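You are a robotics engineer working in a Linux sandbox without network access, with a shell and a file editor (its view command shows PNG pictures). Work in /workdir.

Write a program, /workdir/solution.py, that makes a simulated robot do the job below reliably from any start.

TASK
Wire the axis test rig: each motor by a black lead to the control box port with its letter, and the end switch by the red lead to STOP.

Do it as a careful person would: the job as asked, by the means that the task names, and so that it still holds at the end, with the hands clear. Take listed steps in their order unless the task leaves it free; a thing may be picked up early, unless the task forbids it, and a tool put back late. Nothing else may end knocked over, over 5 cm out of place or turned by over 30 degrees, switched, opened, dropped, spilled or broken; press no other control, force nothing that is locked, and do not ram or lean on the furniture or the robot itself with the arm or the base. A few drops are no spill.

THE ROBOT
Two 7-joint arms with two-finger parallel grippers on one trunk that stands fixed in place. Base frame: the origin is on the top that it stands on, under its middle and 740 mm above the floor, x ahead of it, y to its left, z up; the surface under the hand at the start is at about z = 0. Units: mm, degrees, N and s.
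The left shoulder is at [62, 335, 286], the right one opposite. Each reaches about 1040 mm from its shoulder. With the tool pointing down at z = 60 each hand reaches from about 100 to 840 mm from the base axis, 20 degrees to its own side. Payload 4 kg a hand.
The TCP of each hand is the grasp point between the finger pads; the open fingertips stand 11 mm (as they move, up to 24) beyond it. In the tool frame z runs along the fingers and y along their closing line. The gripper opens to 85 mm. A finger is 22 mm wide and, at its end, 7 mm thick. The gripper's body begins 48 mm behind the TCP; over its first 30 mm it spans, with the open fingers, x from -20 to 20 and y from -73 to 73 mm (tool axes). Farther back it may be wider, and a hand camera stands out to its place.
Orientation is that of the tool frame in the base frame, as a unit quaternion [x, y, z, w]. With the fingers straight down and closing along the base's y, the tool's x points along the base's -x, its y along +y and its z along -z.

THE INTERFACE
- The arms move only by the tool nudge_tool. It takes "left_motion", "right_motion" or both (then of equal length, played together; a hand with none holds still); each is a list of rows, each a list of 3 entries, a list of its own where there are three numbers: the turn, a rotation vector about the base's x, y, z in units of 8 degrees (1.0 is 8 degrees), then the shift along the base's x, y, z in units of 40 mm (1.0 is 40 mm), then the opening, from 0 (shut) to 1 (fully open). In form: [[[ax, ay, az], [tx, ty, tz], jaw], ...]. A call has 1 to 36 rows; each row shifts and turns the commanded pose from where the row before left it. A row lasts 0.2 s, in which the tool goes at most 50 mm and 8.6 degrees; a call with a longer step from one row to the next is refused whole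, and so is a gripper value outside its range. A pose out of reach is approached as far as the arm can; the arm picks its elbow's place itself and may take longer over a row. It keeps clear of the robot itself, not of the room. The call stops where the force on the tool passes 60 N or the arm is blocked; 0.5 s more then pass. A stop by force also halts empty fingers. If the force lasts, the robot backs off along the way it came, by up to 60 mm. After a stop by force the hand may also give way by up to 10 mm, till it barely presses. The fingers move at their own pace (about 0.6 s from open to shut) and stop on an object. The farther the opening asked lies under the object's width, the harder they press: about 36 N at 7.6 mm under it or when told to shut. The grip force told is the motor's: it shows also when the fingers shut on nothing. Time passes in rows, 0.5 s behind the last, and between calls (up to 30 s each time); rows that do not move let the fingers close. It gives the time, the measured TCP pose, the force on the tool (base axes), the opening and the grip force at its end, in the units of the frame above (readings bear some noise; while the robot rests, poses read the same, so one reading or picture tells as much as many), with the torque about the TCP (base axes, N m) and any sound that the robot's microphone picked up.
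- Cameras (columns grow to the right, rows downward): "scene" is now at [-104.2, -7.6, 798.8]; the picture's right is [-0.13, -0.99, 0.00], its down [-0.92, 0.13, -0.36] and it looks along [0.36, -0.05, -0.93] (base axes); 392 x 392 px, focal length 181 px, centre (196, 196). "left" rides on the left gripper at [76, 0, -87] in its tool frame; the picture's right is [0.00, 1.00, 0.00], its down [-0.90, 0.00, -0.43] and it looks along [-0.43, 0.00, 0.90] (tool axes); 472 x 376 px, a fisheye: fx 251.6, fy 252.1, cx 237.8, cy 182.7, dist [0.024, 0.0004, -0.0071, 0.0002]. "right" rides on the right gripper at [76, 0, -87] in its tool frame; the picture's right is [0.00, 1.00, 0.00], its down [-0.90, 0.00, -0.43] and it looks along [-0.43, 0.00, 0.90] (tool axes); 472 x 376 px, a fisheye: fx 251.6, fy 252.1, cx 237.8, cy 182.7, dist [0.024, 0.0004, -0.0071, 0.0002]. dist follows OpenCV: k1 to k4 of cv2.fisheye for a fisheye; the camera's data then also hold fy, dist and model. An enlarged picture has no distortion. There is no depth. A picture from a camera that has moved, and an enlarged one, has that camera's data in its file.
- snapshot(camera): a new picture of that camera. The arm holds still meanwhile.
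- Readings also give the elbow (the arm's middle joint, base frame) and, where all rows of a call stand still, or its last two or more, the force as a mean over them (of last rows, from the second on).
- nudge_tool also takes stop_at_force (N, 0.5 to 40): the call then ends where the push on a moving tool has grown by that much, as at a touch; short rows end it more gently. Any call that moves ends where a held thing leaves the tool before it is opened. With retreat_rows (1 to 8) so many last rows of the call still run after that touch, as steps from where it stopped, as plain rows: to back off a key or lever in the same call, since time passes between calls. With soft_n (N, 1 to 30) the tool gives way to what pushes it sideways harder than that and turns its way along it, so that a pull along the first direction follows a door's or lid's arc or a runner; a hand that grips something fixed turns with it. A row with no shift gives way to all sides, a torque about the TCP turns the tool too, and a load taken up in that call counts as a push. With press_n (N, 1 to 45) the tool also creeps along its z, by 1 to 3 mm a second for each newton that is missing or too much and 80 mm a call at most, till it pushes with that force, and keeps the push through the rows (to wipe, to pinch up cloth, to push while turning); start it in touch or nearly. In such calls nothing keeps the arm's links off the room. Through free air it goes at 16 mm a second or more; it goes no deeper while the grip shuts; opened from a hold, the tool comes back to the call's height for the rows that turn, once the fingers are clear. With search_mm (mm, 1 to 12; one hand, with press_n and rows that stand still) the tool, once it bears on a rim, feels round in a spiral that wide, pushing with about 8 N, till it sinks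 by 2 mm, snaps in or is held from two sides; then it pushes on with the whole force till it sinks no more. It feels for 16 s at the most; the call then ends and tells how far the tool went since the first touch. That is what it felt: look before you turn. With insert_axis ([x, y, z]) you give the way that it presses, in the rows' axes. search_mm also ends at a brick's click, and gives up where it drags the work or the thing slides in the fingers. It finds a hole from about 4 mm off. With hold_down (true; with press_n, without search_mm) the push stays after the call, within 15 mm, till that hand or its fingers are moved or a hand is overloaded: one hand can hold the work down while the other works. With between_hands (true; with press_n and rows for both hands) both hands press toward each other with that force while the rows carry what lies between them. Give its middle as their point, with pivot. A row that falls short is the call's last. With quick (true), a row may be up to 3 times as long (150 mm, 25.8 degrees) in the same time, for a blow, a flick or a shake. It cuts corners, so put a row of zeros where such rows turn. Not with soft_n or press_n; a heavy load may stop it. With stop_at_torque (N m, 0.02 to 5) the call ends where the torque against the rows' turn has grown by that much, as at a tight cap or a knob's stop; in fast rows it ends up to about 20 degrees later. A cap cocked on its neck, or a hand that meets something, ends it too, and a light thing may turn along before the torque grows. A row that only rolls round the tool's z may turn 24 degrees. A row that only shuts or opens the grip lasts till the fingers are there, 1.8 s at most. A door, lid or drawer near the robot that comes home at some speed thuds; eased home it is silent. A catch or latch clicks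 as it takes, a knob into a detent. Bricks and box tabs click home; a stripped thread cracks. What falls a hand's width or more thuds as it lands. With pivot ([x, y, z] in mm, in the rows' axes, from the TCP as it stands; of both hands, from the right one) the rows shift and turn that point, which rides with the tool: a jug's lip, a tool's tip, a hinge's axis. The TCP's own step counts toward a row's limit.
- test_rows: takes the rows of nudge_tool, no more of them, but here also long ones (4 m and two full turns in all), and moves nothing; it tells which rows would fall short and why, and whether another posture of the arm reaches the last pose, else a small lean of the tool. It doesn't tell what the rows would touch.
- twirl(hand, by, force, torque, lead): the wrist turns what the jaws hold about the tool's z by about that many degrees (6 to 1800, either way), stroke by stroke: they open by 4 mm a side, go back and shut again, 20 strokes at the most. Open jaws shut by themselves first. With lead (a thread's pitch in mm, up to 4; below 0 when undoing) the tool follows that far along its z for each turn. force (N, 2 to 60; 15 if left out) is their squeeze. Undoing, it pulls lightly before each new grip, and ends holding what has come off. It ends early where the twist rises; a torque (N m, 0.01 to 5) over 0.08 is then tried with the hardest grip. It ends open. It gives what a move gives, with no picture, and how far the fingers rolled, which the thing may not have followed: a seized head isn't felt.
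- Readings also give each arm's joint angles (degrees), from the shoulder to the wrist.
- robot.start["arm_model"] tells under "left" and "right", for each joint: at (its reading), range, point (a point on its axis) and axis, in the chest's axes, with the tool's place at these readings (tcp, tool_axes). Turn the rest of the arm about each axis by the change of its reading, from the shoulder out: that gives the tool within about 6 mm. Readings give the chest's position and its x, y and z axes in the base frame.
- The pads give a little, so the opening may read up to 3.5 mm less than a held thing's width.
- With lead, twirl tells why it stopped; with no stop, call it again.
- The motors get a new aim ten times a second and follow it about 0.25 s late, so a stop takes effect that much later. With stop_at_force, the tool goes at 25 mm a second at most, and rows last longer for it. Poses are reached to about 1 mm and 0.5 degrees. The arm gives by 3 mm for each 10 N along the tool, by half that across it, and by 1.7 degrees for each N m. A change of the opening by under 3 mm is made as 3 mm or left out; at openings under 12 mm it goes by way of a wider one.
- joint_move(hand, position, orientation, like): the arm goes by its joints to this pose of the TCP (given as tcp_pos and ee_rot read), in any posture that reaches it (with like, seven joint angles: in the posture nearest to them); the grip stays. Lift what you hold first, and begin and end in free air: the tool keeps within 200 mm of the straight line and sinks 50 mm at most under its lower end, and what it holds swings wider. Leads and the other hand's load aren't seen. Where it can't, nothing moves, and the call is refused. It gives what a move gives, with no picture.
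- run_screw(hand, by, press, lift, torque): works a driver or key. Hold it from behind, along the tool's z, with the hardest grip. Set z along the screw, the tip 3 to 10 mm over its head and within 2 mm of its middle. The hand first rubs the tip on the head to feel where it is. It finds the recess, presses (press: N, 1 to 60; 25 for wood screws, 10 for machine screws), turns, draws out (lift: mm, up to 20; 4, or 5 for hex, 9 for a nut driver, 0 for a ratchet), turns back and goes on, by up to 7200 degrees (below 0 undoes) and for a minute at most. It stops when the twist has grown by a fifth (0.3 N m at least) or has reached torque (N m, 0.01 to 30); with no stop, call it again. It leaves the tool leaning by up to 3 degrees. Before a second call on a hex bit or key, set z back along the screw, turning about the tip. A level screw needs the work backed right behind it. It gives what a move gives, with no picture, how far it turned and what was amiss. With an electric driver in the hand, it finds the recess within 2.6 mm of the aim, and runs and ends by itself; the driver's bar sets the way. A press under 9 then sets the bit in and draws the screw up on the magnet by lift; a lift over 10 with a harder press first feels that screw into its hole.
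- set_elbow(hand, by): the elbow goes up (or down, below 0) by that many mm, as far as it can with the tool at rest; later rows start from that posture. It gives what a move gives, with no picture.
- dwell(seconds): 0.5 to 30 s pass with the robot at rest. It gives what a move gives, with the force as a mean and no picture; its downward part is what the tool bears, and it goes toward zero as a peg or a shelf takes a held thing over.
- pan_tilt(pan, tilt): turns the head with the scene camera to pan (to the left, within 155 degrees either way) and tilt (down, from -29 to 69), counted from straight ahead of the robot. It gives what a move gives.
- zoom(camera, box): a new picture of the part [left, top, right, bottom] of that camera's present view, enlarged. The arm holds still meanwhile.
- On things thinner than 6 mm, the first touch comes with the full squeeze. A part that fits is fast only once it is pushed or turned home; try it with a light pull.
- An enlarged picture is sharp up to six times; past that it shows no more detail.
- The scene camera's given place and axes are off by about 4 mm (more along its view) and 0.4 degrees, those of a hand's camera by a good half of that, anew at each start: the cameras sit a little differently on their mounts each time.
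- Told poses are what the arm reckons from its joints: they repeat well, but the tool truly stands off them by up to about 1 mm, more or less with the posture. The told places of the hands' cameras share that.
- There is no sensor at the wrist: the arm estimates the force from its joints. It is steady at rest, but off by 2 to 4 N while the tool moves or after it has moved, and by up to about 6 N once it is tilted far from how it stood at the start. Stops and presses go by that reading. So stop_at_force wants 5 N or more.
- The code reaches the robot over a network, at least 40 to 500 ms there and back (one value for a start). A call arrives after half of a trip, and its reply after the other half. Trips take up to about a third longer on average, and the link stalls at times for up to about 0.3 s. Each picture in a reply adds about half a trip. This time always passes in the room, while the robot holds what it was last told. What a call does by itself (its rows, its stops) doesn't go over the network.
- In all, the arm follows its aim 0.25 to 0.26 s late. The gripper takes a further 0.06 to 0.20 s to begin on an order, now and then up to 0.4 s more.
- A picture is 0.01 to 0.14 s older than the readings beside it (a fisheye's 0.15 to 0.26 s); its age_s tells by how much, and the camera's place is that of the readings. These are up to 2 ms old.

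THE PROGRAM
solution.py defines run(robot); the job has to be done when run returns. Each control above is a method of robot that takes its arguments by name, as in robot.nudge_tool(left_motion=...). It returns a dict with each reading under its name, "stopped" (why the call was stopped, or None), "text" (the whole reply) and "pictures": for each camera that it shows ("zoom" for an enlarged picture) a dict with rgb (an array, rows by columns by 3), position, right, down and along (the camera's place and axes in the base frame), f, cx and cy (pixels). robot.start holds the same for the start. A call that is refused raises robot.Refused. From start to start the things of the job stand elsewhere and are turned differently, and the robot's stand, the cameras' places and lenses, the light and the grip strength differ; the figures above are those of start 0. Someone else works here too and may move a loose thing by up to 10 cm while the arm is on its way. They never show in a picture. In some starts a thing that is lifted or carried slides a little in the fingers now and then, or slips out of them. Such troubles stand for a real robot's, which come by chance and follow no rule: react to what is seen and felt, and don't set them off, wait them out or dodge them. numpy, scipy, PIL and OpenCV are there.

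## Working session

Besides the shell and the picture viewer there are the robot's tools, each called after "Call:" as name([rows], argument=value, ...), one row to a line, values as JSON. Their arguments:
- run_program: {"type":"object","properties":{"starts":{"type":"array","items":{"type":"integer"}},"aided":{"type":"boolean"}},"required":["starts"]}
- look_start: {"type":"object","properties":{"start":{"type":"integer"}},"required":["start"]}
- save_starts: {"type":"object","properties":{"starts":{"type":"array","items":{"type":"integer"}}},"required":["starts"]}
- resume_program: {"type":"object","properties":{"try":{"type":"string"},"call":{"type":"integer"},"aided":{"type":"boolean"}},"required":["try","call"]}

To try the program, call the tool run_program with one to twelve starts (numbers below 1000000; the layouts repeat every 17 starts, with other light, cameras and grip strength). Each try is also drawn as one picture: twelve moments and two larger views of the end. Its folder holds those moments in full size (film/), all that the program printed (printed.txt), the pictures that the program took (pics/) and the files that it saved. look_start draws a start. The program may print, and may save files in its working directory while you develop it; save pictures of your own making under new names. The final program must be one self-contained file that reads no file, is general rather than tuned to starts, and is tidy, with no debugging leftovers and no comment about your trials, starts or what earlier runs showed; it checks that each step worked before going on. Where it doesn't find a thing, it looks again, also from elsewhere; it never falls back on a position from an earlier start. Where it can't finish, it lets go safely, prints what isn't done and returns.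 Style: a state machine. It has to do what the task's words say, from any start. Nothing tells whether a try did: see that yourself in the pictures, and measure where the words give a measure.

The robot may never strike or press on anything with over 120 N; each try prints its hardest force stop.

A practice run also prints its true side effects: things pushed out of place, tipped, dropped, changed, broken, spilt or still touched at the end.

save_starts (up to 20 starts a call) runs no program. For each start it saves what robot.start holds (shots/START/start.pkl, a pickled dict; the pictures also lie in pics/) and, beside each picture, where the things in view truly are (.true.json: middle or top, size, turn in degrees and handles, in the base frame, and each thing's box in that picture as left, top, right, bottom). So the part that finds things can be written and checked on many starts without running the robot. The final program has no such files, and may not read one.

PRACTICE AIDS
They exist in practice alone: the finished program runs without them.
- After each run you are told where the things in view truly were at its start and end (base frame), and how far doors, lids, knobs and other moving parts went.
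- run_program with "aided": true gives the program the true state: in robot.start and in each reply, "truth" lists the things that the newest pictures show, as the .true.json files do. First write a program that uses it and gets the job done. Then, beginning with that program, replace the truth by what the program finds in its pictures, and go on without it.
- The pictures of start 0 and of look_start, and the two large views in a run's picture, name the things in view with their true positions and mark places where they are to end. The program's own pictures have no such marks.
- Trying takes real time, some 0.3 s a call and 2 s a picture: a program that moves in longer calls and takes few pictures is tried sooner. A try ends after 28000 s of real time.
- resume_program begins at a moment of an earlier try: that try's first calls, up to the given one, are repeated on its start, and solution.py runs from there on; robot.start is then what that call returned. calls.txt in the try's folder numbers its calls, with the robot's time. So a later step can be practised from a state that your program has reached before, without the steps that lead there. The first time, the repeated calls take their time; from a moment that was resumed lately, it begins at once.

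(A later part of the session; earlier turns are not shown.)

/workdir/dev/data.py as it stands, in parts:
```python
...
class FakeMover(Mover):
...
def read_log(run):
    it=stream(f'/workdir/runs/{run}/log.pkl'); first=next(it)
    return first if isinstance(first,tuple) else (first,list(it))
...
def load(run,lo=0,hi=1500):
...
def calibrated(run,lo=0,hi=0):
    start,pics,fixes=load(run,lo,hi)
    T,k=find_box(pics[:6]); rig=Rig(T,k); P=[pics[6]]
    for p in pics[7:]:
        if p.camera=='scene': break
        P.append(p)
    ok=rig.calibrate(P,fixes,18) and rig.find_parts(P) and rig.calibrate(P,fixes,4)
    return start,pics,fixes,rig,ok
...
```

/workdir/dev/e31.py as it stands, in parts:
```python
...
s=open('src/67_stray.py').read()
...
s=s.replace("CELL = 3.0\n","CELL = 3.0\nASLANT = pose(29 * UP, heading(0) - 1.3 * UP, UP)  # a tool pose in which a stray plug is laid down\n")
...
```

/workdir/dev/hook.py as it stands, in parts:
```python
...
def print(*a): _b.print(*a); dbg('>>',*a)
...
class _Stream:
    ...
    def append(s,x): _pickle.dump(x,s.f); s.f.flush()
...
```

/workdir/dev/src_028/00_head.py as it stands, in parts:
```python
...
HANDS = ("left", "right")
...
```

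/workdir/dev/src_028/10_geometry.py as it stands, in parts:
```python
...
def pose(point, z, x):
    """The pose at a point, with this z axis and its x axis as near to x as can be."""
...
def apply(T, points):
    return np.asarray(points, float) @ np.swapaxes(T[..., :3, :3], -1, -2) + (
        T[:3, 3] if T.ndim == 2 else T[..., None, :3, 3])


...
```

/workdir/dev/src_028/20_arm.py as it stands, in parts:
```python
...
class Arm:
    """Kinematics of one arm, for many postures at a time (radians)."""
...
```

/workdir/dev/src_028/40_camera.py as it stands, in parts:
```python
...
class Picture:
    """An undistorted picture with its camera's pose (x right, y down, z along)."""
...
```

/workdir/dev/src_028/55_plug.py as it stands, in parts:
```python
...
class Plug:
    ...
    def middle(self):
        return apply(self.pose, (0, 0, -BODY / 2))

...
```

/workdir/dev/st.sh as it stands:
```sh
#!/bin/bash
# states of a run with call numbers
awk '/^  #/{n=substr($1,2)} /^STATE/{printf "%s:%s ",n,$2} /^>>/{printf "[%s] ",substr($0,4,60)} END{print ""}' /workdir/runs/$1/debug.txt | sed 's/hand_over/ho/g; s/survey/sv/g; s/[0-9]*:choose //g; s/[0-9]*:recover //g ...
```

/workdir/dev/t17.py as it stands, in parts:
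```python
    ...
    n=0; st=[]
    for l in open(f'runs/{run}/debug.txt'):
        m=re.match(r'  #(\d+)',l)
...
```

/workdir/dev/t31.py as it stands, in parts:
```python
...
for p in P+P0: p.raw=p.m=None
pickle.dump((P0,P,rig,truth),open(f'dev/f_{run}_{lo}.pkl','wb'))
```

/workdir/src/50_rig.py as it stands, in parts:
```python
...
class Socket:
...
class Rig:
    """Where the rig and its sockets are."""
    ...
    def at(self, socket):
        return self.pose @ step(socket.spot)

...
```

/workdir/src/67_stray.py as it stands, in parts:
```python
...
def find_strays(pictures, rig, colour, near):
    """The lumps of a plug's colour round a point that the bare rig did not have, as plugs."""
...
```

View /workdir/dev/a.png

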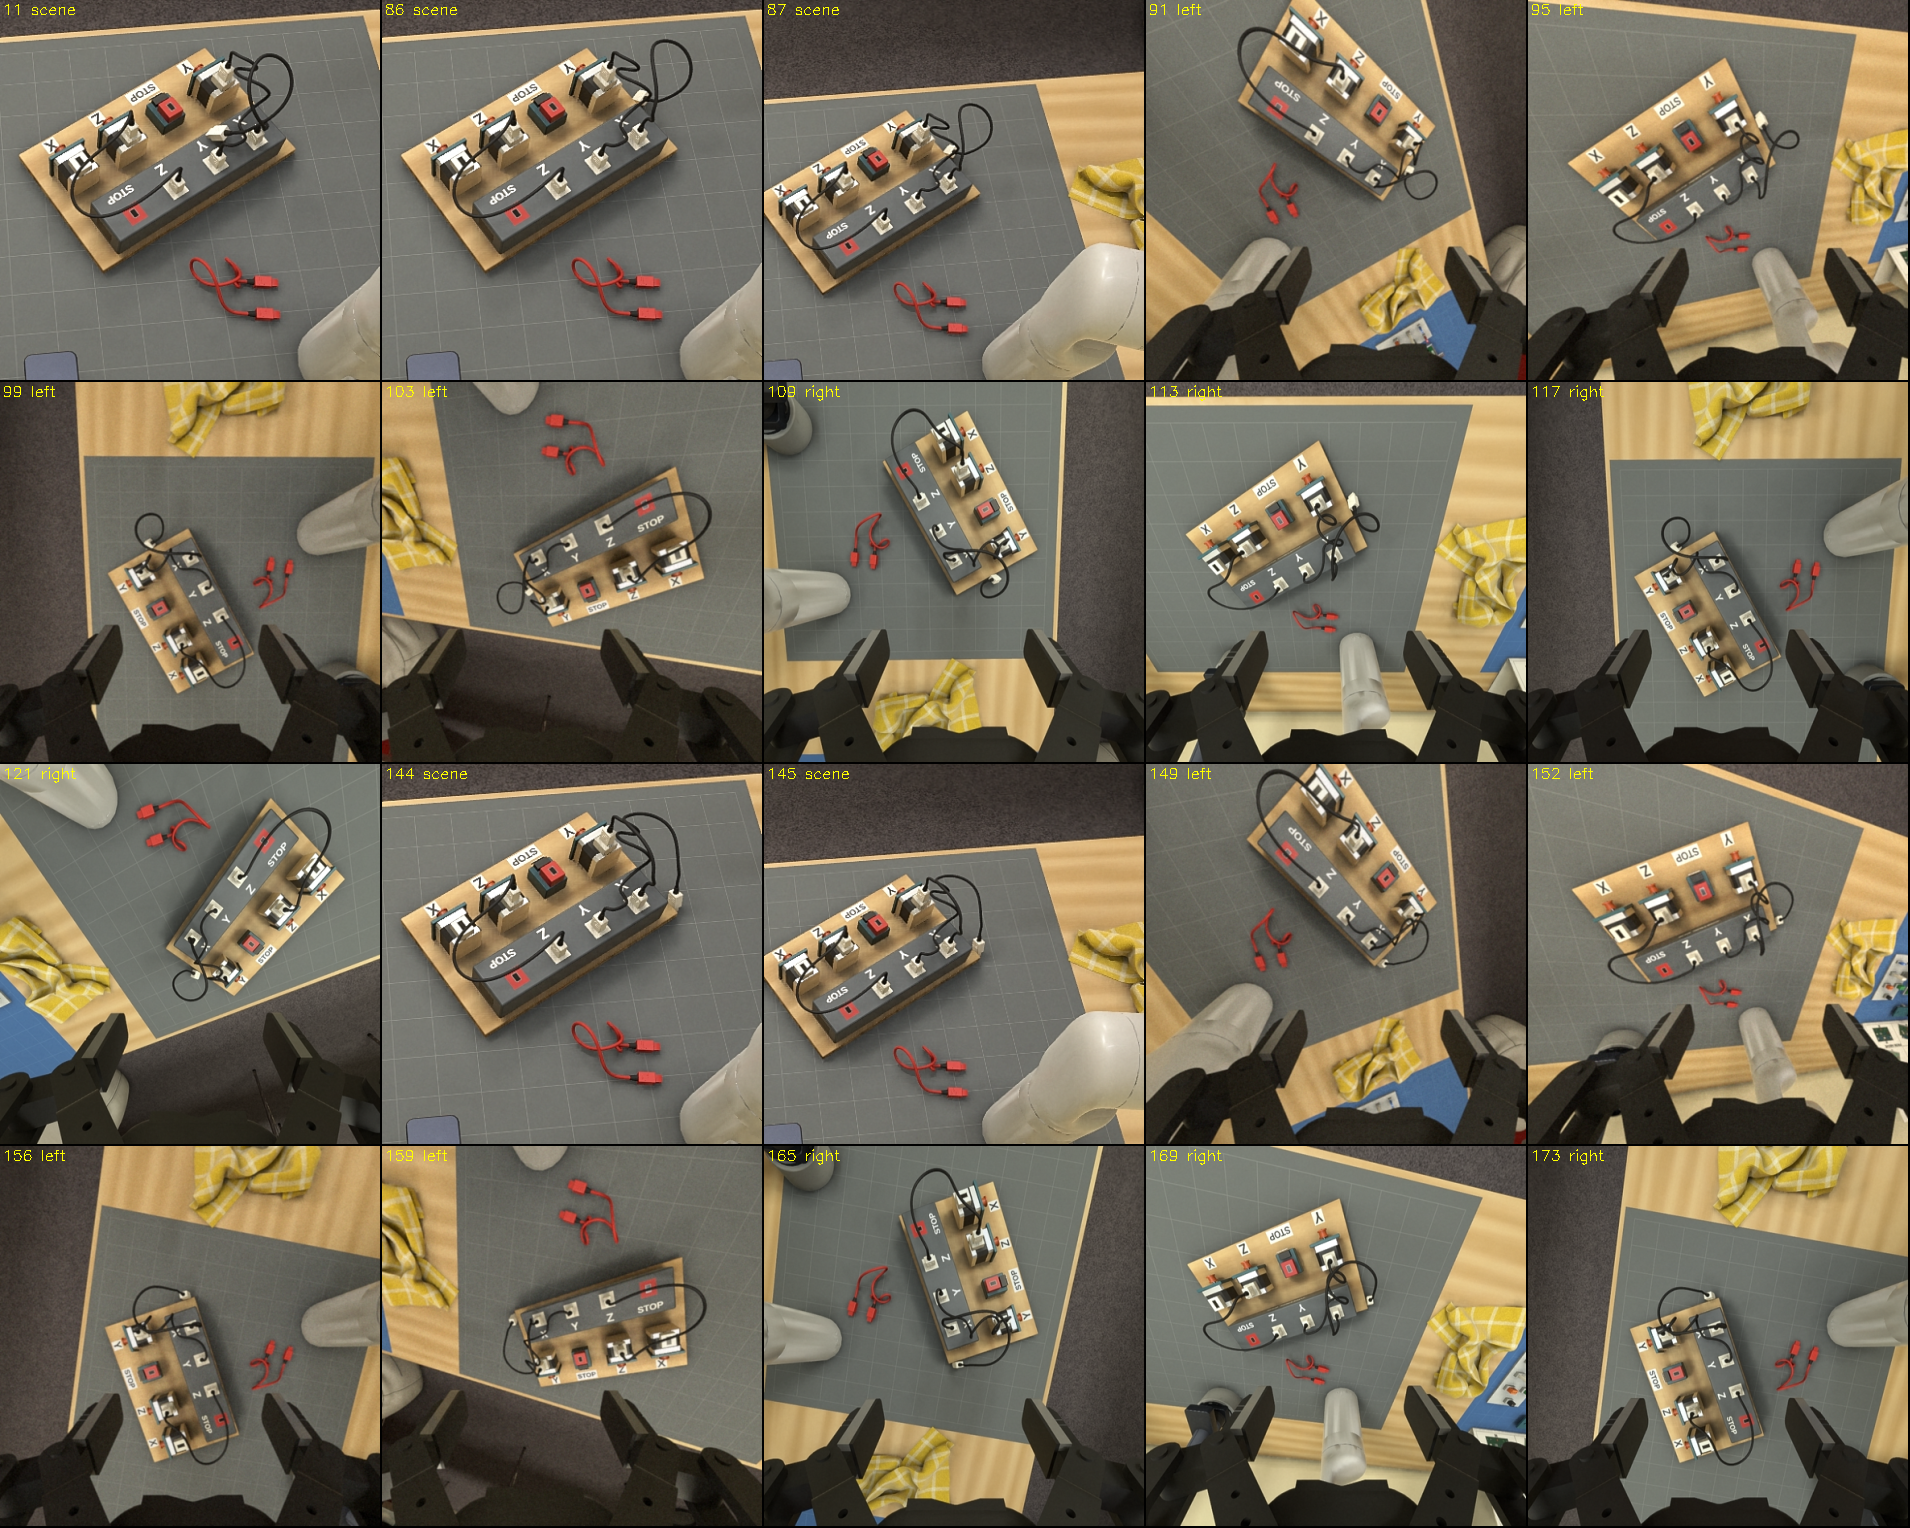

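```bash
cd /workdir; cat > dev/stray_sets.py <<'E'
# collects sets of search pictures with a stray plug, for offline tests
exec(open('/workdir/dev/data.py').read())
def slim(p): return {k:(v.astype(np.uint8) if k=='rgb' else v) for k,v in vars(p).items() if k in('camera','rgb','told','f','middle','balls','fingers','n')}
d=pickle.load(open('dev/state.pkl','rb'))
start,log=read_log('032_start26')
s0=pickle.load(open('runs/028_start26/log.pkl','rb')); s0=s0[0] if isinstance(s0,tuple) else s0
FakeMover.arms={h:Arm(s0['arm_model'][h],np.array(s0['chest position'])) for h in HANDS}
sets=[]
for lo,hi in ((12,47),(87,123),(145,179),(214,246),(491,526)):
    P=[]; now=start
    for n,(name,k,r) in enumerate(log,1):
        if isinstance(r,str): continue
        if 'left_tcp_pos' in r: now=r
        if name=='zoom' and lo<=n<=hi:
            p=Picture(k['camera'],r['pictures']['zoom'],d['fixes'],FakeMover(now)); p.n=n; P.append(slim(p))
            if n==P[0]['n']: truth=r['truth']
    sets.append(dict(name=f'26_{lo}',pics=P,truth=truth,colour='white',near=np.array([328,-269,96.]),**{k:d[k] for k in('pose','sockets','fixes')},bare=[{**b,'rgb':b['rgb'].astype(np.uint8)} for b in d['bare']]))
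pickle.dump(sets,open('dev/strays26.pkl','wb'))
E
python dev/stray_sets.py; ls -la dev/strays26.pkl; grep -c . runs/028_start26/debug.txt; for r in runs/021* runs/028* runs/017*; do echo $r $(grep -c 'STATE search' $r/debug.txt) $(tail -3 $r/printed.txt | head -2 | tr '\n' ' ' | cut -c1-100); done; history | tail -3; grep -h "t33" -r dev/*.sh
```

```text
-rw-r--r-- 1 agent agent 57638272 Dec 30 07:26 dev/strays26.pkl
990
runs/021_start0 2 carry: the right arm did not arrive (stopped in row 5 (right hand): the force on the tool changed by
runs/021_start11 0 hand_over: no way for the right arm: it found no way there; nothing moved All leads are wired.
runs/021_start12 7 measure: the plug's outline is unclear Not done: 4 plugs are not in their sockets.
runs/021_start14 0 All leads are wired. cpu 182.5 calls 703
runs/021_start15 0 All leads are wired. cpu 179.1 calls 734
runs/021_start6 0 carry: the arm can't take the plug to the socket All leads are wired.
runs/021_start7 0 hand_over: the plug is not to be made out in the fingers All leads are wired.
runs/021_start8 1 carry: the arm can't take the plug to the socket All leads are wired.
runs/028_start17 0 measure: the plug's outline is unclear Not done: 4 plugs are not in their sockets.
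runs/028_start18 0 pick_up: the fingers came down on something All leads are wired.
runs/028_start19 0 hand_over: no way for the right arm: it found no way there; nothing moved All leads are wired.
runs/028_start20 0 hand_over: the plug is not to be made out in the fingers All leads are wired.
runs/028_start21 1 All leads are wired. cpu 202.9 calls 876
runs/028_start22 0 All leads are wired. cpu 205.0 calls 758
runs/028_start24 6 release: the right hand is caught in a cord All leads are wired.
runs/028_start26 6 choose: no white plug is to be had Not done: 3 plugs are not in their sockets.
runs/028_start27 0 insert: the plug does not go in All leads are wired.
runs/028_start29 0 pick_up: the left arm did not arrive (stopped in row 5 (left hand): the held thing left the tool; th
runs/028_start30 0 insert: the plug does not go in
runs/028_start33 0 hand_over: the plug is not to be made out in the fingers All leads are wired.
runs/017_start0 5 choose: no red plug is to be had Not done: 3 plugs are not in their sockets.
runs/017_start1 8 choose: no red plug is to be had Not done: 3 plugs are not in their sockets.
runs/017_start13 9 choose: no white plug is to be had Not done: 5 plugs are not in their sockets.
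runs/017_start3 0 All leads are wired. cpu 200.8 calls 717
runs/017_start4 0 measure: no way for the left arm: it found no way there; nothing moved Not done: 2 plugs are not in
runs/017_start5 0 pick_up: the fingers closed to 0.0 mm, not on the plug alone All leads are wired.
```

```bash
cd /workdir; cat > dev/stray_sets2.py <<'E'
exec(open('/workdir/dev/data.py').read())
import re,os
def slim(p): return {k:(v.astype(np.uint8) if k=='rgb' else v) for k,v in vars(p).items() if k in('camera','rgb','told','f','middle','balls','fingers','n')}
run=sys.argv[1]
spans=[]; n=0; lo=None
for l in open(f'runs/{run}/debug.txt'):
    m=re.match(r'  #(\d+)',l)
    if m: n=int(m.group(1))
    if l.startswith('STATE'):
        if lo is not None: spans.append((lo+1,n)); lo=None
        if 'search' in l: lo=n
print(run,spans)
start,pics,fixes,rig,ok=calibrated(run)
P0=[pics[6]]
for p in pics[7:]:
    if p.camera=='scene': break
    P0.append(p)
start,log=read_log(run); sets=[]; last=None
for lo,hi in spans:
    P=[]; now=start; truth=None
    for n,(name,k,r) in enumerate(log,1):
        if isinstance(r,str): continue
        if 'left_tcp_pos' in r: now=r
        if name=='zoom' and lo<=n<=hi:
            p=Picture(k['camera'],r['pictures']['zoom'],fixes,FakeMover(now)); p.n=n; P.append(slim(p))
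            truth={**(truth or {}),**{(t['name'],tuple(np.round(np.array(t['centre'])/8))):t for t in r['truth']}}
    if not P or P[0]['camera']!='scene': continue
    truth=list(truth.values()); plugs=[t for t in truth if t['name'].endswith('plug')]
    S=rig.ports+rig.parts; filled=[any(norm(t['centre']-apply(rig.at(s),(0,0,10)))<8 for t in plugs) for s in S]
    if sum(filled)%2==0: continue
    pairs=rig.pairs(P0); a,b=[p for p in pairs if filled[S.index(p[0])]!=filled[S.index(p[1])]][0]
    seat=a if filled[S.index(a)] else b
    key=sorted(tuple(np.round(np.array(t['centre'])/10)) for t in plugs)
    if key==last: continue
    last=key
    sets.append(dict(name=f'{run}_{lo}',pics=P,truth=truth,colour=a.colour,near=apply(rig.at(seat),(0,0,39)),pose=rig.pose,sockets=[(s.colour,s.spot,f) for s,f in zip(S,filled)],fixes=fixes,bare=[slim(p) for p in P0]))
    print(' ',lo,hi,a.colour,len(P),[np.round(t['centre']).tolist() for t in plugs if (t['name'][0]=='m')==(a.colour=='white') and not any(norm(t['centre']-apply(rig.at(s),(0,0,10)))<8 for s in S)])
if sets: pickle.dump(sets[:4],open(f'dev/strays_{run}.pkl','wb'))
E
mv dev/strays26.pkl dev/strays_032.pkl
for r in 021_start0 021_start12 021_start8 028_start21 028_start24 017_start0 017_start1 017_start13; do python dev/stray_sets2.py $r 2>&1 | tail -8; done; ls -la dev/strays*; df -h /workdir | tail -1
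```

```text
021_start0 [(345, 380), (758, 794)]
  345 380 white 9 [[72.0, -210.0, 6.0], [-7.0, -248.0, 6.0], [474.0, -124.0, 10.0]]
  758 794 red 9 [[307.0, -123.0, 62.0]]
021_start12 [(752, 784), (806, 837), (859, 890), (912, 945), (967, 1000), (1040, 1071), (1093, 1129)]
  752 784 white 9 [[319.0, 123.0, 10.0]]
021_start8 [(5334, 5370)]
  5334 5370 white 9 [[382.0, 255.0, 16.0]]
028_start21 [(583, 620)]
  583 620 white 9 [[309.0, -7.0, 8.0]]
028_start24 [(942, 977), (1011, 1048), (1083, 1120), (1142, 1177), (1199, 1235), (1245, 1280)]
  942 977 red 9 [[299.0, -9.0, 6.0], [312.0, 766.0, 18.0]]
  1011 1048 red 9 [[308.0, 4.0, 7.0], [312.0, 766.0, 18.0]]
  1083 1120 red 9 [[310.0, 15.0, 8.0], [312.0, 766.0, 18.0]]
  1142 1177 red 9 [[311.0, 14.0, 7.0], [312.0, 766.0, 18.0]]
017_start0 [(552, 575), (584, 612), (621, 646), (655, 679), (688, 712)]
017_start1 [(449, 475), (484, 511), (520, 544), (553, 576), (585, 613), (622, 647), (656, 680), (689, 713)]
017_start13 [(281, 304), (313, 338), (347, 372), (381, 406), (415, 438), (447, 475), (484, 509), (518, 542), (551, 574)]
-rw-r--r-- 1 agent agent 23345882 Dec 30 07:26 dev/strays_021_start0.pkl
-rw-r--r-- 1 agent agent 11690299 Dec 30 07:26 dev/strays_021_start12.pkl
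-rw-r--r-- 1 agent agent 11690465 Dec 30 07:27 dev/strays_021_start8.pkl
-rw-r--r-- 1 agent agent 11690465 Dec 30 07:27 dev/strays_028_start21.pkl
-rw-r--r-- 1 agent agent 46656501 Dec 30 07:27 dev/strays_028_start24.pkl
-rw-r--r-- 1 agent agent 57638272 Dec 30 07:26 dev/strays_032.pkl
/dev/vda        252G   12G   71G  14% /
```

```bash
cd /workdir; cat > dev/t36.py <<'E'
exec(open('/workdir/dev/data.py').read())
def revive(v,fixes):
    p=Picture.__new__(Picture); vars(p).update(v); p.fixes=fixes; p.rgb=p.rgb.astype(np.float32); return p
def stray_sets(pattern='*'):
    for f in sorted(glob.glob(f'/workdir/dev/strays_{pattern}.pkl')):
        for d in pickle.load(open(f,'rb')):
            rig=Rig(d['pose'],3); S=[Socket(*s) for s in d['sockets']]; rig.ports,rig.parts=S[:4],S[4:]
            rig.bare=[revive(v,d['fixes']) for v in d['bare']],rig.pose
            T=[t for t in d['truth'] if t['name'].endswith('plug') and (t['name'][0]=='m')==(d['colour']=='white') and not any(norm(t['centre']-apply(rig.at(s),(0,0,10)))<8 for s in S)]
            yield d['name'],[revive(v,d['fixes']) for v in d['pics']],rig,d['colour'],d['near'],T
if __name__=='__main__':
  for name,P,rig,col,near,T in stray_sets(sys.argv[1] if len(sys.argv)>1 else '*'):
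    t0=time.time()
    f=find_strays(P,rig,col,near)
    print(name,col,len(P),round(time.time()-t0,1),[np.round(t['centre']).tolist() for t in T],__import__('resource').getrusage(0).ru_maxrss//1000)
    for p in f[:4]:
        t=min(T,key=lambda t:norm(t['centre']-p.middle))
        print('   ',p.middle.round(),round(float(p.score),2),'off',(p.middle-t['centre']).round(),'axis',p.pose[:3,2],{k:np.round(v) for k,v in t.items() if k in('turn','yaw','turn_deg','size')})
E
python dev/t36.py; python - <<'E'
import pickle
d=pickle.load(open('/workdir/dev/strays_032.pkl','rb'))
print([t for t in d[2]['truth'] if t['name'].endswith('plug')][3])
E
```

```text
021_start0_345 white 9 3.3 [[72.0, -210.0, 6.0], [-7.0, -248.0, 6.0], [474.0, -124.0, 10.0]] 372
    [ 477. -122.   19.] 0.81 off [3. 2. 9.] axis [-0.8 -0.6  0. ] {'size': array([11., 16., 37.]), 'yaw': np.float64(-54.0)}
    [  76. -212.   13.] 0.72 off [ 4. -2.  7.] axis [-0.46  0.89  0.  ] {'size': array([11., 16., 37.]), 'yaw': np.float64(7.0)}
    [301. -88.  52.] 0.48 off [-173.   36.   42.] axis [-0.4   0.92  0.  ] {'size': array([11., 16., 37.]), 'yaw': np.float64(-54.0)}
    [ 438. -191.   31.] 0.4 off [-36. -67.  21.] axis [-0.17  0.99  0.  ] {'size': array([11., 16., 37.]), 'yaw': np.float64(-54.0)}
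021_start0_758 red 9 3.1 [[307.0, -123.0, 62.0]] 374
    [ 306. -124.   70.] 0.71 off [-1. -1.  8.] axis [0.37 0.93 0.  ] {'size': array([11., 13., 37.]), 'yaw': np.float64(160.0)}
    [322. -79.  64.] 0.4 off [15. 44.  2.] axis [0.05 1.   0.  ] {'size': array([11., 13., 37.]), 'yaw': np.float64(160.0)}
    [ 372. -161.  100.] 0.31 off [ 65. -38.  38.] axis [-0.95 -0.32  0.  ] {'size': array([11., 13., 37.]), 'yaw': np.float64(160.0)}
    [ 414. -193.    7.] 0.21 off [107. -70. -55.] axis [-0.58  0.82  0.  ] {'size': array([11., 13., 37.]), 'yaw': np.float64(160.0)}
021_start12_752 white 9 3.2 [[319.0, 123.0, 10.0]] 374
    [315. 122.  28.] 0.77 off [-4. -1. 18.] axis [-0.75 -0.66  0.  ] {'size': array([11., 16., 37.]), 'yaw': np.float64(134.0)}
    [ 62.  17. 103.] 0.64 off [-257. -106.   93.] axis [-0.9   0.43  0.  ] {'size': array([11., 16., 37.]), 'yaw': np.float64(134.0)}
    [251. -30.  55.] 0.53 off [ -68. -153.   45.] axis [-0.11  0.99  0.  ] {'size': array([11., 16., 37.]), 'yaw': np.float64(134.0)}
    [252. -43.  55.] 0.4 off [ -67. -166.   45.] axis [-0.11  0.99  0.  ] {'size': array([11., 16., 37.]), 'yaw': np.float64(134.0)}
021_start8_5334 white 9 3.1 [[382.0, 255.0, 16.0]] 374
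    [386. 255.  12.] 0.76 off [ 4. -0. -4.] axis [0.57 0.82 0.  ] {'size': array([11., 16., 37.]), 'yaw': np.float64(168.0)}
    [ 58.  18. 102.] 0.6 off [-324. -237.   86.] axis [-0.98  0.21  0.  ] {'size': array([11., 16., 37.]), 'yaw': np.float64(168.0)}
    [231.  79.  54.] 0.53 off [-151. -176.   38.] axis [-0.97  0.24  0.  ] {'size': array([11., 16., 37.]), 'yaw': np.float64(168.0)}
    [25. 39. 45.] 0.51 off [-357. -216.   29.] axis [-0.79  0.61  0.  ] {'size': array([11., 16., 37.]), 'yaw': np.float64(168.0)}
028_start21_583 white 9 3.1 [[309.0, -7.0, 8.0]] 374
    [310.  -8.  22.] 0.76 off [ 1. -1. 14.] axis [-0.76  0.65  0.  ] {'size': array([11., 16., 37.]), 'yaw': np.float64(-40.0)}
    [ 23. 301.  97.] 0.4 off [-286.  308.   89.] axis [-0.05  1.    0.  ] {'size': array([11., 16., 37.]), 'yaw': np.float64(-40.0)}
    [ 63.  14. 103.] 0.38 off [-246.   21.   95.] axis [-0.02  1.    0.  ] {'size': array([11., 16., 37.]), 'yaw': np.float64(-40.0)}
    [15. 46. 64.] 0.36 off [-294.   53.   56.] axis [-0.99 -0.15  0.  ] {'size': array([11., 16., 37.]), 'yaw': np.float64(-40.0)}
028_start24_942 red 9 3.1 [[299.0, -9.0, 6.0], [312.0, 766.0, 18.0]] 405
    [299. -13.  21.] 0.69 off [-0. -4. 15.] axis [-0.59  0.81  0.  ] {'size': array([11., 13., 37.]), 'yaw': np.float64(56.0)}
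    [155.  63. 102.] 0.29 off [-144.   72.   96.] axis [0.04 1.   0.  ] {'size': array([11., 13., 37.]), 'yaw': np.float64(56.0)}
    [127.  94.   6.] 0.24 off [-172.  103.    0.] axis [0.24 0.97 0.  ] {'size': array([11., 13., 37.]), 'yaw': np.float64(56.0)}
    [303. -74. 102.] 0.23 off [  4. -65.  96.] axis [-0.74  0.67  0.  ] {'size': array([11., 13., 37.]), 'yaw': np.float64(56.0)}
028_start24_1011 red 9 3.1 [[308.0, 4.0, 7.0], [312.0, 766.0, 18.0]] 405
    [306.   6.   6.] 0.71 off [-2.  2. -1.] axis [-0.47  0.88  0.  ] {'size': array([11., 13., 37.]), 'yaw': np.float64(-58.0)}
    [314. -65. 102.] 0.44 off [  6. -69.  95.] axis [-0.97  0.24  0.  ] {'size': array([11., 13., 37.]), 'yaw': np.float64(-58.0)}
    [154.  62. 102.] 0.32 off [-154.   58.   95.] axis [-0.03  1.    0.  ] {'size': array([11., 13., 37.]), 'yaw': np.float64(-58.0)}
    [285. -52. 102.] 0.26 off [-23. -56.  95.] axis [-0.7   0.71  0.  ] {'size': array([11., 13., 37.]), 'yaw': np.float64(-58.0)}
028_start24_1083 red 9 3.1 [[310.0, 15.0, 8.0], [312.0, 766.0, 18.0]] 406
    [308.  16.  12.] 0.7 off [-2.  1.  4.] axis [-0.46  0.89  0.  ] {'size': array([11., 13., 37.]), 'yaw': np.float64(-89.0)}
    [320. -74.  33.] 0.34 off [ 10. -89.  25.] axis [-0.98  0.2   0.  ] {'size': array([11., 13., 37.]), 'yaw': np.float64(-89.0)}
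    [290. -52. 102.] 0.32 off [-20. -67.  94.] axis [-0.82  0.57  0.  ] {'size': array([11., 13., 37.]), 'yaw': np.float64(-89.0)}
    [155.  61. 102.] 0.28 off [-155.   46.   94.] axis [-0.13  0.99  0.  ] {'size': array([11., 13., 37.]), 'yaw': np.float64(-89.0)}
028_start24_1142 red 9 3.1 [[311.0, 14.0, 7.0], [312.0, 766.0, 18.0]] 406
    [309.  16.  12.] 0.71 off [-2.  2.  5.] axis [-0.45  0.89  0.  ] {'size': array([11., 13., 37.]), 'yaw': np.float64(-67.0)}
    [321. -74.  36.] 0.34 off [ 10. -88.  29.] axis [-0.98  0.21  0.  ] {'size': array([11., 13., 37.]), 'yaw': np.float64(-67.0)}
    [300. -59. 102.] 0.33 off [-11. -73.  95.] axis [-0.93  0.36  0.  ] {'size': array([11., 13., 37.]), 'yaw': np.float64(-67.0)}
    [157.  61. 102.] 0.26 off [-154.   47.   95.] axis [-0.73  0.68  0.  ] {'size': array([11., 13., 37.]), 'yaw': np.float64(-67.0)}
26_12 white 9 3.3 [[332.0, -225.0, 70.0]] 418
    [ 335. -221.   73.] 0.8 off [3. 4. 3.] axis [0.59 0.81 0.  ] {'size': array([11., 16., 37.]), 'yaw': np.float64(47.0)}
    [ 338. -524.   31.] 0.7 off [   6. -299.  -39.] axis [-0.83 -0.56  0.  ] {'size': array([11., 16., 37.]), 'yaw': np.float64(47.0)}
    [ 275. -569.   40.] 0.67 off [ -57. -344.  -30.] axis [-0.87 -0.5   0.  ] {'size': array([11., 16., 37.]), 'yaw': np.float64(47.0)}
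    [ 315. -509.    7.] 0.62 off [ -17. -284.  -63.] axis [-1.   -0.03  0.  ] {'size': array([11., 16., 37.]), 'yaw': np.float64(47.0)}
26_87 white 9 3.2 [[412.0, -303.0, 17.0]] 419
    [ 413. -300.   25.] 0.79 off [1. 3. 8.] axis [-0.79  0.61  0.  ] {'size': array([11., 16., 37.]), 'yaw': np.float64(61.0)}
    [ 338. -534.   16.] 0.7 off [ -74. -231.   -1.] axis [-0.9  -0.43  0.  ] {'size': array([11., 16., 37.]), 'yaw': np.float64(61.0)}
    [ 274. -570.   40.] 0.64 off [-138. -267.   23.] axis [-0.87 -0.49  0.  ] {'size': array([11., 16., 37.]), 'yaw': np.float64(61.0)}
    [ 315. -509.    7.] 0.59 off [ -97. -206.  -10.] axis [-1.   -0.06  0.  ] {'size': array([11., 16., 37.]), 'yaw': np.float64(61.0)}
26_145 white 9 3.2 [[352.0, -334.0, 19.0]] 419
    [ 337. -524.   31.] 0.69 off [ -15. -190.   12.] axis [-0.77 -0.63  0.  ] {'size': array([11., 16., 37.]), 'yaw': np.float64(110.0)}
    [ 274. -570.   40.] 0.65 off [ -78. -236.   21.] axis [-0.87 -0.5   0.  ] {'size': array([11., 16., 37.]), 'yaw': np.float64(110.0)}
    [ 315. -510.    7.] 0.58 off [ -37. -176.  -12.] axis [-0.94  0.34  0.  ] {'size': array([11., 16., 37.]), 'yaw': np.float64(110.0)}
    [ 290. -550.    7.] 0.57 off [ -62. -216.  -12.] axis [-0.91 -0.41  0.  ] {'size': array([11., 16., 37.]), 'yaw': np.float64(110.0)}
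26_214 white 8 3.0 [[352.0, -334.0, 19.0]] 419
    [ 274. -569.   40.] 0.66 off [ -78. -235.   21.] axis [-0.82 -0.57  0.  ] {'size': array([11., 16., 37.]), 'yaw': np.float64(110.0)}
    [ 314. -502.    7.] 0.64 off [ -38. -168.  -12.] axis [-0.9   0.44  0.  ] {'size': array([11., 16., 37.]), 'yaw': np.float64(110.0)}
    [ 246. -585.   58.] 0.49 off [-106. -251.   39.] axis [-0.83 -0.56  0.  ] {'size': array([11., 16., 37.]), 'yaw': np.float64(110.0)}
    [ 310. -551.   49.] 0.45 off [ -42. -217.   30.] axis [-0.86 -0.52  0.  ] {'size': array([11., 16., 37.]), 'yaw': np.float64(110.0)}
26_491 white 9 3.1 [[352.0, -334.0, 19.0]] 419
    [ 214. -549.    7.] 0.69 off [-138. -215.  -12.] axis [-0.57  0.82  0.  ] {'size': array([11., 16., 37.]), 'yaw': np.float64(110.0)}
    [ 306. -553.   31.] 0.43 off [ -46. -219.   12.] axis [-0.85 -0.53  0.  ] {'size': array([11., 16., 37.]), 'yaw': np.float64(110.0)}
    [ 274. -569.   34.] 0.41 off [ -78. -235.   15.] axis [-0.97 -0.23  0.  ] {'size': array([11., 16., 37.]), 'yaw': np.float64(110.0)}
    [  90. -301.    7.] 0.35 off [-262.   33.  -12.] axis [-0.7   0.72  0.  ] {'size': array([11., 16., 37.]), 'yaw': np.float64(110.0)}
{'name': 'motor plug', 'centre': [352.0, -334.0, 19.0], 'size': [11.0, 16.0, 37.0], 'yaw': 110.0, 'tilt': 20, 'foot_top_z': [-1.0, 39.0]}
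```

```bash
cd /workdir; for r in 028_start17 028_start18 028_start19 028_start20 028_start21 028_start22 028_start24 028_start26 028_start27 028_start29 028_start30 028_start33; do echo "== $r"; grep -h '^HANG' runs/$r/debug.txt | cut -c1-70 | awk '{printf "%s ", substr($2,1,5)} END{print ""}'; dev/st.sh $r | cut -c1-2600; done
```

```text
== 028_start17
228.0 282.0 294.0 
:find_rig 56:sv 64:me 72:pu 85:pr 87:size_up 94:ho 114:carry 124:aim 127:in 136:rel 140:sv 151:me 159:pu 169:pr 171:ho [ho: the plug has slid too far in the fingers] 182:lay_down 192:sv 202:me 210:pu 223:pr 225:ho 245:carry 247:aim 250:in 259:rel 263:sv 274:me 282:pu 292:pr 294:size_up 301:ho 321:carry 330:aim 333:in 342:aim 345:in [in: the plug does not go in] 359:lay_down 369:sv 379:me 387:pu 397:pr 399:size_up 406:ho 427:carry 437:aim 440:in 446:rel 450:sv 461:me 469:pu 479:pr 481:ho 502:carry 504:aim 507:in 513:rel 517:sv 527:me [me: the plug's outline is unclear] 540:sv 548:me [me: the plug's outline is unclear] 561:sv 569:me [me: the plug's outline is unclear] 582:sv 590:me [me: the plug's outline is unclear] 603:sv 611:me [me: the plug's outline is unclear] 624:sv 632:me [me: the plug's outline is unclear] 645:sv 653:me [me: the plug's outline is unclear] 666:sv 674:me [me: the plug's outline is unclear] 687:sv 695:me [me: the plug's outline is unclear] 708:sv 716:me [me: the plug's outline is unclear] 729:sv 737:me [me: the plug's outline is unclear] 750:sv 758:me [me: the plug's outline is unclear] 771:sv 779:me [me: the plug's outline is unclear] 792:sv [Not done: 4 plugs are not in their sockets.] [cpu 290.1 calls 800] 
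== 028_start18
284.0 284.0 252.0 64.0 138.0 236.0 
:find_rig 49:sv 57:me 66:pu [pu: the left arm did not arrive (stopped in row 2 (left] 84:sv 92:me 100:pu 110:pr 112:size_up 119:ho 140:carry 149:aim 152:in 161:rel 165:sv 176:me 185:pu 198:pr 200:ho 220:carry 222:aim 225:in 233:rel 237:sv 248:me 256:pu 266:pr 268:size_up 275:ho 295:carry 305:aim 308:sweep 311:aim 314:in 320:rel 324:sv 334:me 342:pu 355:pr 357:ho 378:carry 380:aim 383:in 390:rel 394:sv 404:me 412:pu 422:lay_down [lay_down: there is no place that the left arm can get to] 422:lay_down [lay_down: there is no place that the left arm can get to] 422:lay_down 433:sv 444:me 452:pu 462:pr 464:size_up 471:ho 492:carry 501:aim 504:in 512:rel 516:sv 526:me 534:pu 544:pr 546:ho 567:carry 569:aim 572:in 578:rel 592:sv 602:me 610:pu 620:pr 622:size_up 629:trail 631:pinch 642:pull 648:pinch 659:pull 665:pinch 676:pull 686:pinch 697:pull 708:lay_down 718:sv 729:me 737:pu [pu: the fingers came down on something] 754:sv 762:me 770:pu 780:pr 782:size_up 789:trail 791:pinch 802:pull 818:lay_down 828:sv 839:me 848:pu 858:pr 860:size_up 867:ho 888:carry 898:aim 901:in 908:rel 912:sv 923:me 931:pu 941:pr 943:ho 964:carry 966:aim 969:in 978:rel 982:sv 992:find_rig 1035:look_over 1042:inspect [All leads are wired.] [cpu 227.4 calls 1080] 
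== 028_start19
294.0 118.0 306.0 312.0 234.0 
:find_rig 49:sv 57:me 65:pu 75:pr 77:size_up 84:ho 104:carry 113:aim 116:in 126:rel 130:sv 141:me 149:pu 159:pr 161:ho 181:carry 183:aim 186:in 194:rel 198:sv 209:me 217:pu 227:pr 229:size_up 236:trail 238:pinch 249:pull 266:lay_down 276:sv 286:me 294:pu 304:pr 306:size_up 313:ho 334:carry 344:aim 347:in 353:rel 357:sv 367:me 375:pu 385:pr 387:ho 407:carry 409:aim 412:in 420:rel 439:sv 449:me 457:pu 467:lay_down [lay_down: there is no place that the left arm can get to] 467:lay_down [lay_down: there is no place that the left arm can get to] 467:lay_down 478:sv 489:me 497:pu 507:pr 509:size_up 516:ho 537:carry 547:aim 550:in 558:rel 562:sv 572:me 580:pu 593:pr 595:ho 615:carry 617:aim 620:in 629:rel 633:sv 644:me 652:pu 662:pr 664:size_up 671:ho 690:carry 699:aim 702:in 709:rel 713:sv 723:me 731:pu 744:pr 746:ho [ho: the plug has slid too far in the fingers] 758:lay_down 768:sv 778:me 786:pu [pu: the left arm did not arrive (stopped in row 4 (left] 807:sv 815:me 823:pu 833:pr 835:ho [ho: no way for the right arm: it found no way there; ] 841:lay_down 851:sv 861:me 869:pu 879:pr 881:ho 902:carry 904:aim 907:in 915:rel 934:sv 944:inspect [All leads are wired.] [cpu 227.7 calls 981] 
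== 028_start20
258.0 268.0 248.0 220.0 216.0 
:find_rig 53:sv 61:me 69:pu 79:pr 81:size_up 88:ho 108:carry 117:aim 120:in 128:rel 132:sv 143:me 151:pu 161:pr 163:ho 184:carry 186:aim 189:in 197:rel 207:sv 218:me 226:pu 236:pr 238:size_up 245:ho 266:carry 275:aim 278:in 288:rel 292:sv 303:me 311:pu 321:pr 323:ho 344:carry 346:aim 349:in 356:rel 362:sv 372:me 380:pu 390:pr 392:size_up 399:ho [ho: the plug is not to be made out in the fingers] 411:lay_down 421:sv 431:me 439:pu 449:pr 451:size_up 458:ho 479:carry 488:aim 491:in 500:rel 504:sv 515:me 523:pu 533:pr 535:ho [ho: the plug is not to be made out in the fingers] 546:lay_down 556:sv 567:me 575:pu 585:pr 587:ho 608:carry 610:aim 613:in 619:rel 623:sv 633:me 641:pu 651:pr 653:size_up 660:ho 681:carry 690:aim 693:in 698:rel 702:sv 713:me 721:pu 731:pr 733:ho 754:carry 756:aim 759:in 765:rel 769:sv 779:inspect [All leads are wired.] [cpu 223.0 calls 817] 
== 028_start21
290.0 268.0 46.0 214.0 284.0 
:find_rig 54:sv 62:me 70:pu 80:pr 82:size_up 89:ho 110:carry 119:aim 122:in 131:rel 135:sv 146:me 154:pu 164:pr 166:ho 187:carry 189:aim 192:in 200:rel 204:sv 215:me 223:pu 236:pr 238:size_up 245:ho 266:carry 275:aim 278:in 285:rel 289:sv 300:me 308:pu 318:pr 320:ho 341:carry 343:aim 346:in 355:rel 359:sv 370:me 378:pu 388:pr 390:size_up 397:trail 399:pinch 410:pull 416:pinch 427:pull 433:pinch 444:pull 450:pinch 461:pull 476:lay_down 487:sv 498:me 506:pu 516:pr 518:size_up 525:ho 546:carry 555:aim 558:in 567:rel 571:sv 582:search 620:me 628:pu 638:pr 640:ho 661:carry 663:aim 666:in 673:rel 677:sv 688:me 696:pu 709:pr 711:size_up 718:ho 738:carry 747:aim 750:in 758:rel 762:sv 773:me 781:pu 791:pr 793:ho 814:carry 816:aim 819:in 826:rel 830:sv 840:inspect [All leads are wired.] [cpu 202.9 calls 876] 
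== 028_start22
306.0 308.0 272.0 302.0 
:find_rig 50:sv 58:me 66:pu 76:pr 78:size_up 85:ho 106:carry 115:aim 118:in 127:rel 131:sv 142:me 150:pu 160:pr 162:ho 183:carry 185:aim 188:sweep 191:aim 194:sweep 197:aim 200:in 206:rel 210:sv 221:me 229:pu 239:pr 241:size_up 248:ho 269:carry 278:aim 281:in 288:rel 292:sv 303:me 311:pu 321:pr 323:ho 344:carry 346:aim 349:in 356:rel 360:sv 370:me 378:pu 388:pr 390:size_up 397:ho 418:carry 427:aim 430:in 438:rel 442:sv 453:me 461:pu 471:pr 473:ho 494:carry 496:aim 499:in 510:aim 513:in 524:aim 527:in 539:aim 542:in 548:rel 552:sv 563:me 571:pu 581:pr 583:size_up 590:ho 611:carry 620:aim 623:in 630:rel 634:sv 645:me 653:pu 663:pr 665:ho 686:carry 688:aim 691:sweep 694:aim 697:sweep 700:aim 703:in 708:rel 712:sv 723:inspect [All leads are wired.] [cpu 205.0 calls 758] 
== 028_start24
114.0 228.0 304.0 0 224.0 248.0 
:find_rig 50:sv 58:me 66:pu 76:pr 78:size_up 85:trail 87:pinch 98:pull 114:lay_down 124:sv 135:me 143:pu 153:pr 155:size_up 162:ho 183:carry 193:aim 196:in 204:rel 208:sv 219:me 227:pu 240:pr 242:ho 263:carry 265:aim 268:in 275:rel 279:sv 290:me 298:pu 308:pr 310:size_up 317:ho 338:carry 347:aim 350:in 358:rel 362:sv 373:me 381:pu 391:pr 393:ho 414:carry 416:aim 419:in 427:rel 434:sv 449:me 457:pu 467:pr 469:size_up 476:trail 478:pinch 489:pull 495:pinch 506:pull 512:pinch 523:pull 529:pinch 541:pull 556:lay_down 566:sv 576:me 584:pu 594:lay_down 604:sv 615:me 623:pu 633:pr 635:size_up 642:ho 662:carry 671:aim 674:in 682:rel 686:sv 697:me 705:pu 715:pr 717:ho 738:carry 740:aim 743:in 751:rel 755:sv 765:me 773:pu 783:pr 785:size_up 792:ho 813:carry 823:aim 826:in 833:rel 837:sv 848:me 856:pu 866:pr 868:ho 889:carry 891:aim 894:sweep 897:aim [aim: the plug is not to be made out in the fingers] 900:lay_down 910:sv 920:me [me: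 the plug is not where it was seen] 933:sv 941:search 977:me 985:pu [pu: the fingers came down on something] 1002:sv 1010:search 1048:me 1056:pu [pu: the fingers closed to 0.0 mm, not on the plug alone] 1074:sv 1082:search 1120:me [me: the plug's outline is unclear] 1133:sv 1141:search 1177:me [me: the plug's outline is unclear] 1190:sv 1198:search 1235:me [me: no way for the left arm: it found no way there; not] 1236:sv 1244:search 1280:me 1288:pu 1298:lay_down 1308:sv 1319:me 1327:pu 1337:pr 1339:ho [ho: the plug is not to be made out in the fingers] 1362:lay_down 1372:sv 1383:me 1391:pu 1401:pr 1403:ho 1424:carry 1426:aim 1429:in 1436:rel [rel: the right hand is caught in a cord] 1481:sv 1489:inspect [All leads are wired.] [cpu 329.5 calls 1523] 
== 028_start26
286.0 240.0 222.0 
:find_rig 49:sv 57:me 65:pu 75:pr 78:size_up 85:ho 105:carry 114:aim 117:in 127:rel 131:sv 142:me 150:pu 160:pr 162:ho 183:carry 185:aim 188:in 195:rel 199:sv 210:me 218:pu 228:pr 230:size_up 237:ho 257:carry 267:aim 270:in 279:aim 282:in 292:rel 296:sv 307:search 341:me 349:pu 359:pr 361:ho 382:carry 384:aim 387:in 398:rel 402:sv 412:me 420:pu 430:lay_down [lay_down: there is no place that the left arm can get to] 430:lay_down [lay_down: there is no place that the left arm can get to] 430:lay_down 441:sv 452:me 460:pu 470:pr 472:size_up 479:ho 499:carry 508:aim 511:sweep 514:aim 517:in 524:rel 528:sv 538:search [choose: no white plug is to be had] 574:sv 582:search [choose: no white plug is to be had] 617:sv 625:search [choose: no white plug is to be had] 661:sv 669:search [choose: no white plug is to be had] 705:sv 713:search [choose: no white plug is to be had] [Not done: 3 plugs are not in their sockets.] [cpu 159.8 calls 749] 
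== 028_start27
266.0 304.0 192 160.0 162.0 298.0 292.0 
:find_rig 49:sv 57:me 65:pu 75:pr 77:size_up 84:ho 104:carry 113:aim 116:in 124:rel 128:sv 139:me 147:pu 157:pr 159:ho 180:carry 182:aim 185:in 193:rel 203:sv 214:me 222:pu 232:pr 234:size_up 241:ho 261:carry 270:aim 273:in 282:rel 286:sv 297:me 305:pu 315:pr 317:ho 338:carry 340:aim 343:in 352:rel 357:sv 368:me 376:pu 389:pr 391:size_up 398:ho 419:carry 428:aim 431:in 441:aim 444:in 453:aim 456:in [in: the plug does not go in] 469:lay_down 479:sv 489:me 497:pu 507:pr 509:size_up 516:trail 518:pinch 529:pull 539:pinch 550:pull 566:lay_down 576:sv 587:me 595:pu 605:pr 607:size_up 614:trail 616:pinch 627:pull 643:lay_down 653:sv 664:me 672:pu 682:pr 684:size_up 691:ho 712:carry 721:aim 724:in 731:rel 735:sv 746:me 754:pu 767:pr 769:ho 790:carry 792:aim 795:in 802:rel 806:sv 816:me 824:pu 834:pr 836:size_up 843:ho 864:carry 874:aim 877:in 886:rel 890:sv 901:me 909:pu 919:pr 921:ho 942:carry 944:aim 947:sweep 950:aim 953:sweep 956:aim 959:in 968:rel 990:sv 1005:find_rig 1047:look_over 1054:inspect [All leads are wired.] [cpu 241.7 calls 1090] 
== 028_start29
266.0 280.0 300.0 262.0 
:find_rig 53:sv 61:me 69:pu 79:pr 81:size_up 88:ho 109:carry 118:aim 121:in 130:rel 134:sv 145:me 153:pu 163:pr 165:ho 186:carry 188:aim 191:in 197:rel 201:sv 212:me 220:pu 230:pr 232:size_up 239:ho 260:carry 269:aim 272:in 280:rel 284:sv 295:me 303:pu 313:pr 315:ho 336:carry 338:aim 341:in 353:rel 357:sv 367:me 375:pu 385:pr 387:size_up 394:ho 415:carry 424:aim 427:in 435:rel 439:sv 450:me 458:pu 468:pr 470:ho 491:carry 493:aim 496:sweep 499:aim 502:sweep 505:aim 508:in 517:rel 521:sv 531:me 539:pu [pu: the left arm did not arrive (stopped in row 5 (left] 557:sv 565:me 573:pu 583:pr 585:size_up 592:ho 613:carry 622:aim 625:in 633:rel 637:sv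 648:me 656:pu 669:pr 671:ho 692:carry 694:aim 697:in 704:rel 708:sv 718:inspect [All leads are wired.] [cpu 196.7 calls 756] 
== 028_start30
282.0 190.0 282.0 234.0 
:find_rig 49:sv 57:me 65:pu 75:pr 77:size_up 84:ho 105:carry 114:aim 117:in 125:rel 129:sv 140:me 148:pu 158:pr 160:ho 181:carry 183:aim 186:in 193:rel 197:sv 208:me 216:pu 226:pr 228:size_up 235:ho 256:carry 265:aim 268:in 275:rel 279:sv 290:me 298:pu 308:pr 310:ho 331:carry 333:aim 336:in 344:rel 348:sv 359:me 367:pu 377:pr 379:size_up 386:ho 406:carry 416:aim 419:in 430:aim 433:in [in: the plug does not go in] 449:lay_down 460:sv 471:me 479:pu 489:pr 491:size_up 498:ho 519:carry 528:aim 531:in 537:rel 541:sv 552:me 560:pu 570:pr 572:ho 
== 028_start33
274.0 308.0 266.0 156.0 248.0 308.0 
:find_rig 51:sv 59:me 67:pu 77:pr 79:size_up 86:ho 107:carry 116:aim 119:in 126:rel 130:sv 141:me 149:pu 159:pr 161:ho 182:carry 184:aim 187:in 194:rel 198:sv 208:me 216:pu 226:pr 228:size_up 235:ho 256:carry 265:aim 268:in 278:rel 282:sv 293:me 301:pu 311:pr 313:ho 334:carry 336:aim 339:in 349:rel 353:sv 363:me 371:pu 381:pr 383:size_up 390:ho 410:carry 420:aim 423:in 431:rel 435:sv 446:me 454:pu 464:pr 466:ho 487:carry 489:aim 492:in 497:rel 501:sv 511:me 519:pu 529:pr 531:size_up 538:trail 540:pinch 551:pull 567:lay_down 577:sv 588:me 596:pu 606:pr 608:size_up 615:ho [ho: the plug is not to be made out in the fingers] 627:lay_down 638:sv 649:me 657:pu 667:pr 669:size_up 676:ho 697:carry 706:aim 709:in 716:rel 720:sv 731:me 739:pu 749:pr 751:ho 772:carry 774:aim 777:in 785:rel 789:sv 800:find_rig 844:look_over 851:inspect [All leads are wired.] [cpu 211.6 calls 889] 
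```

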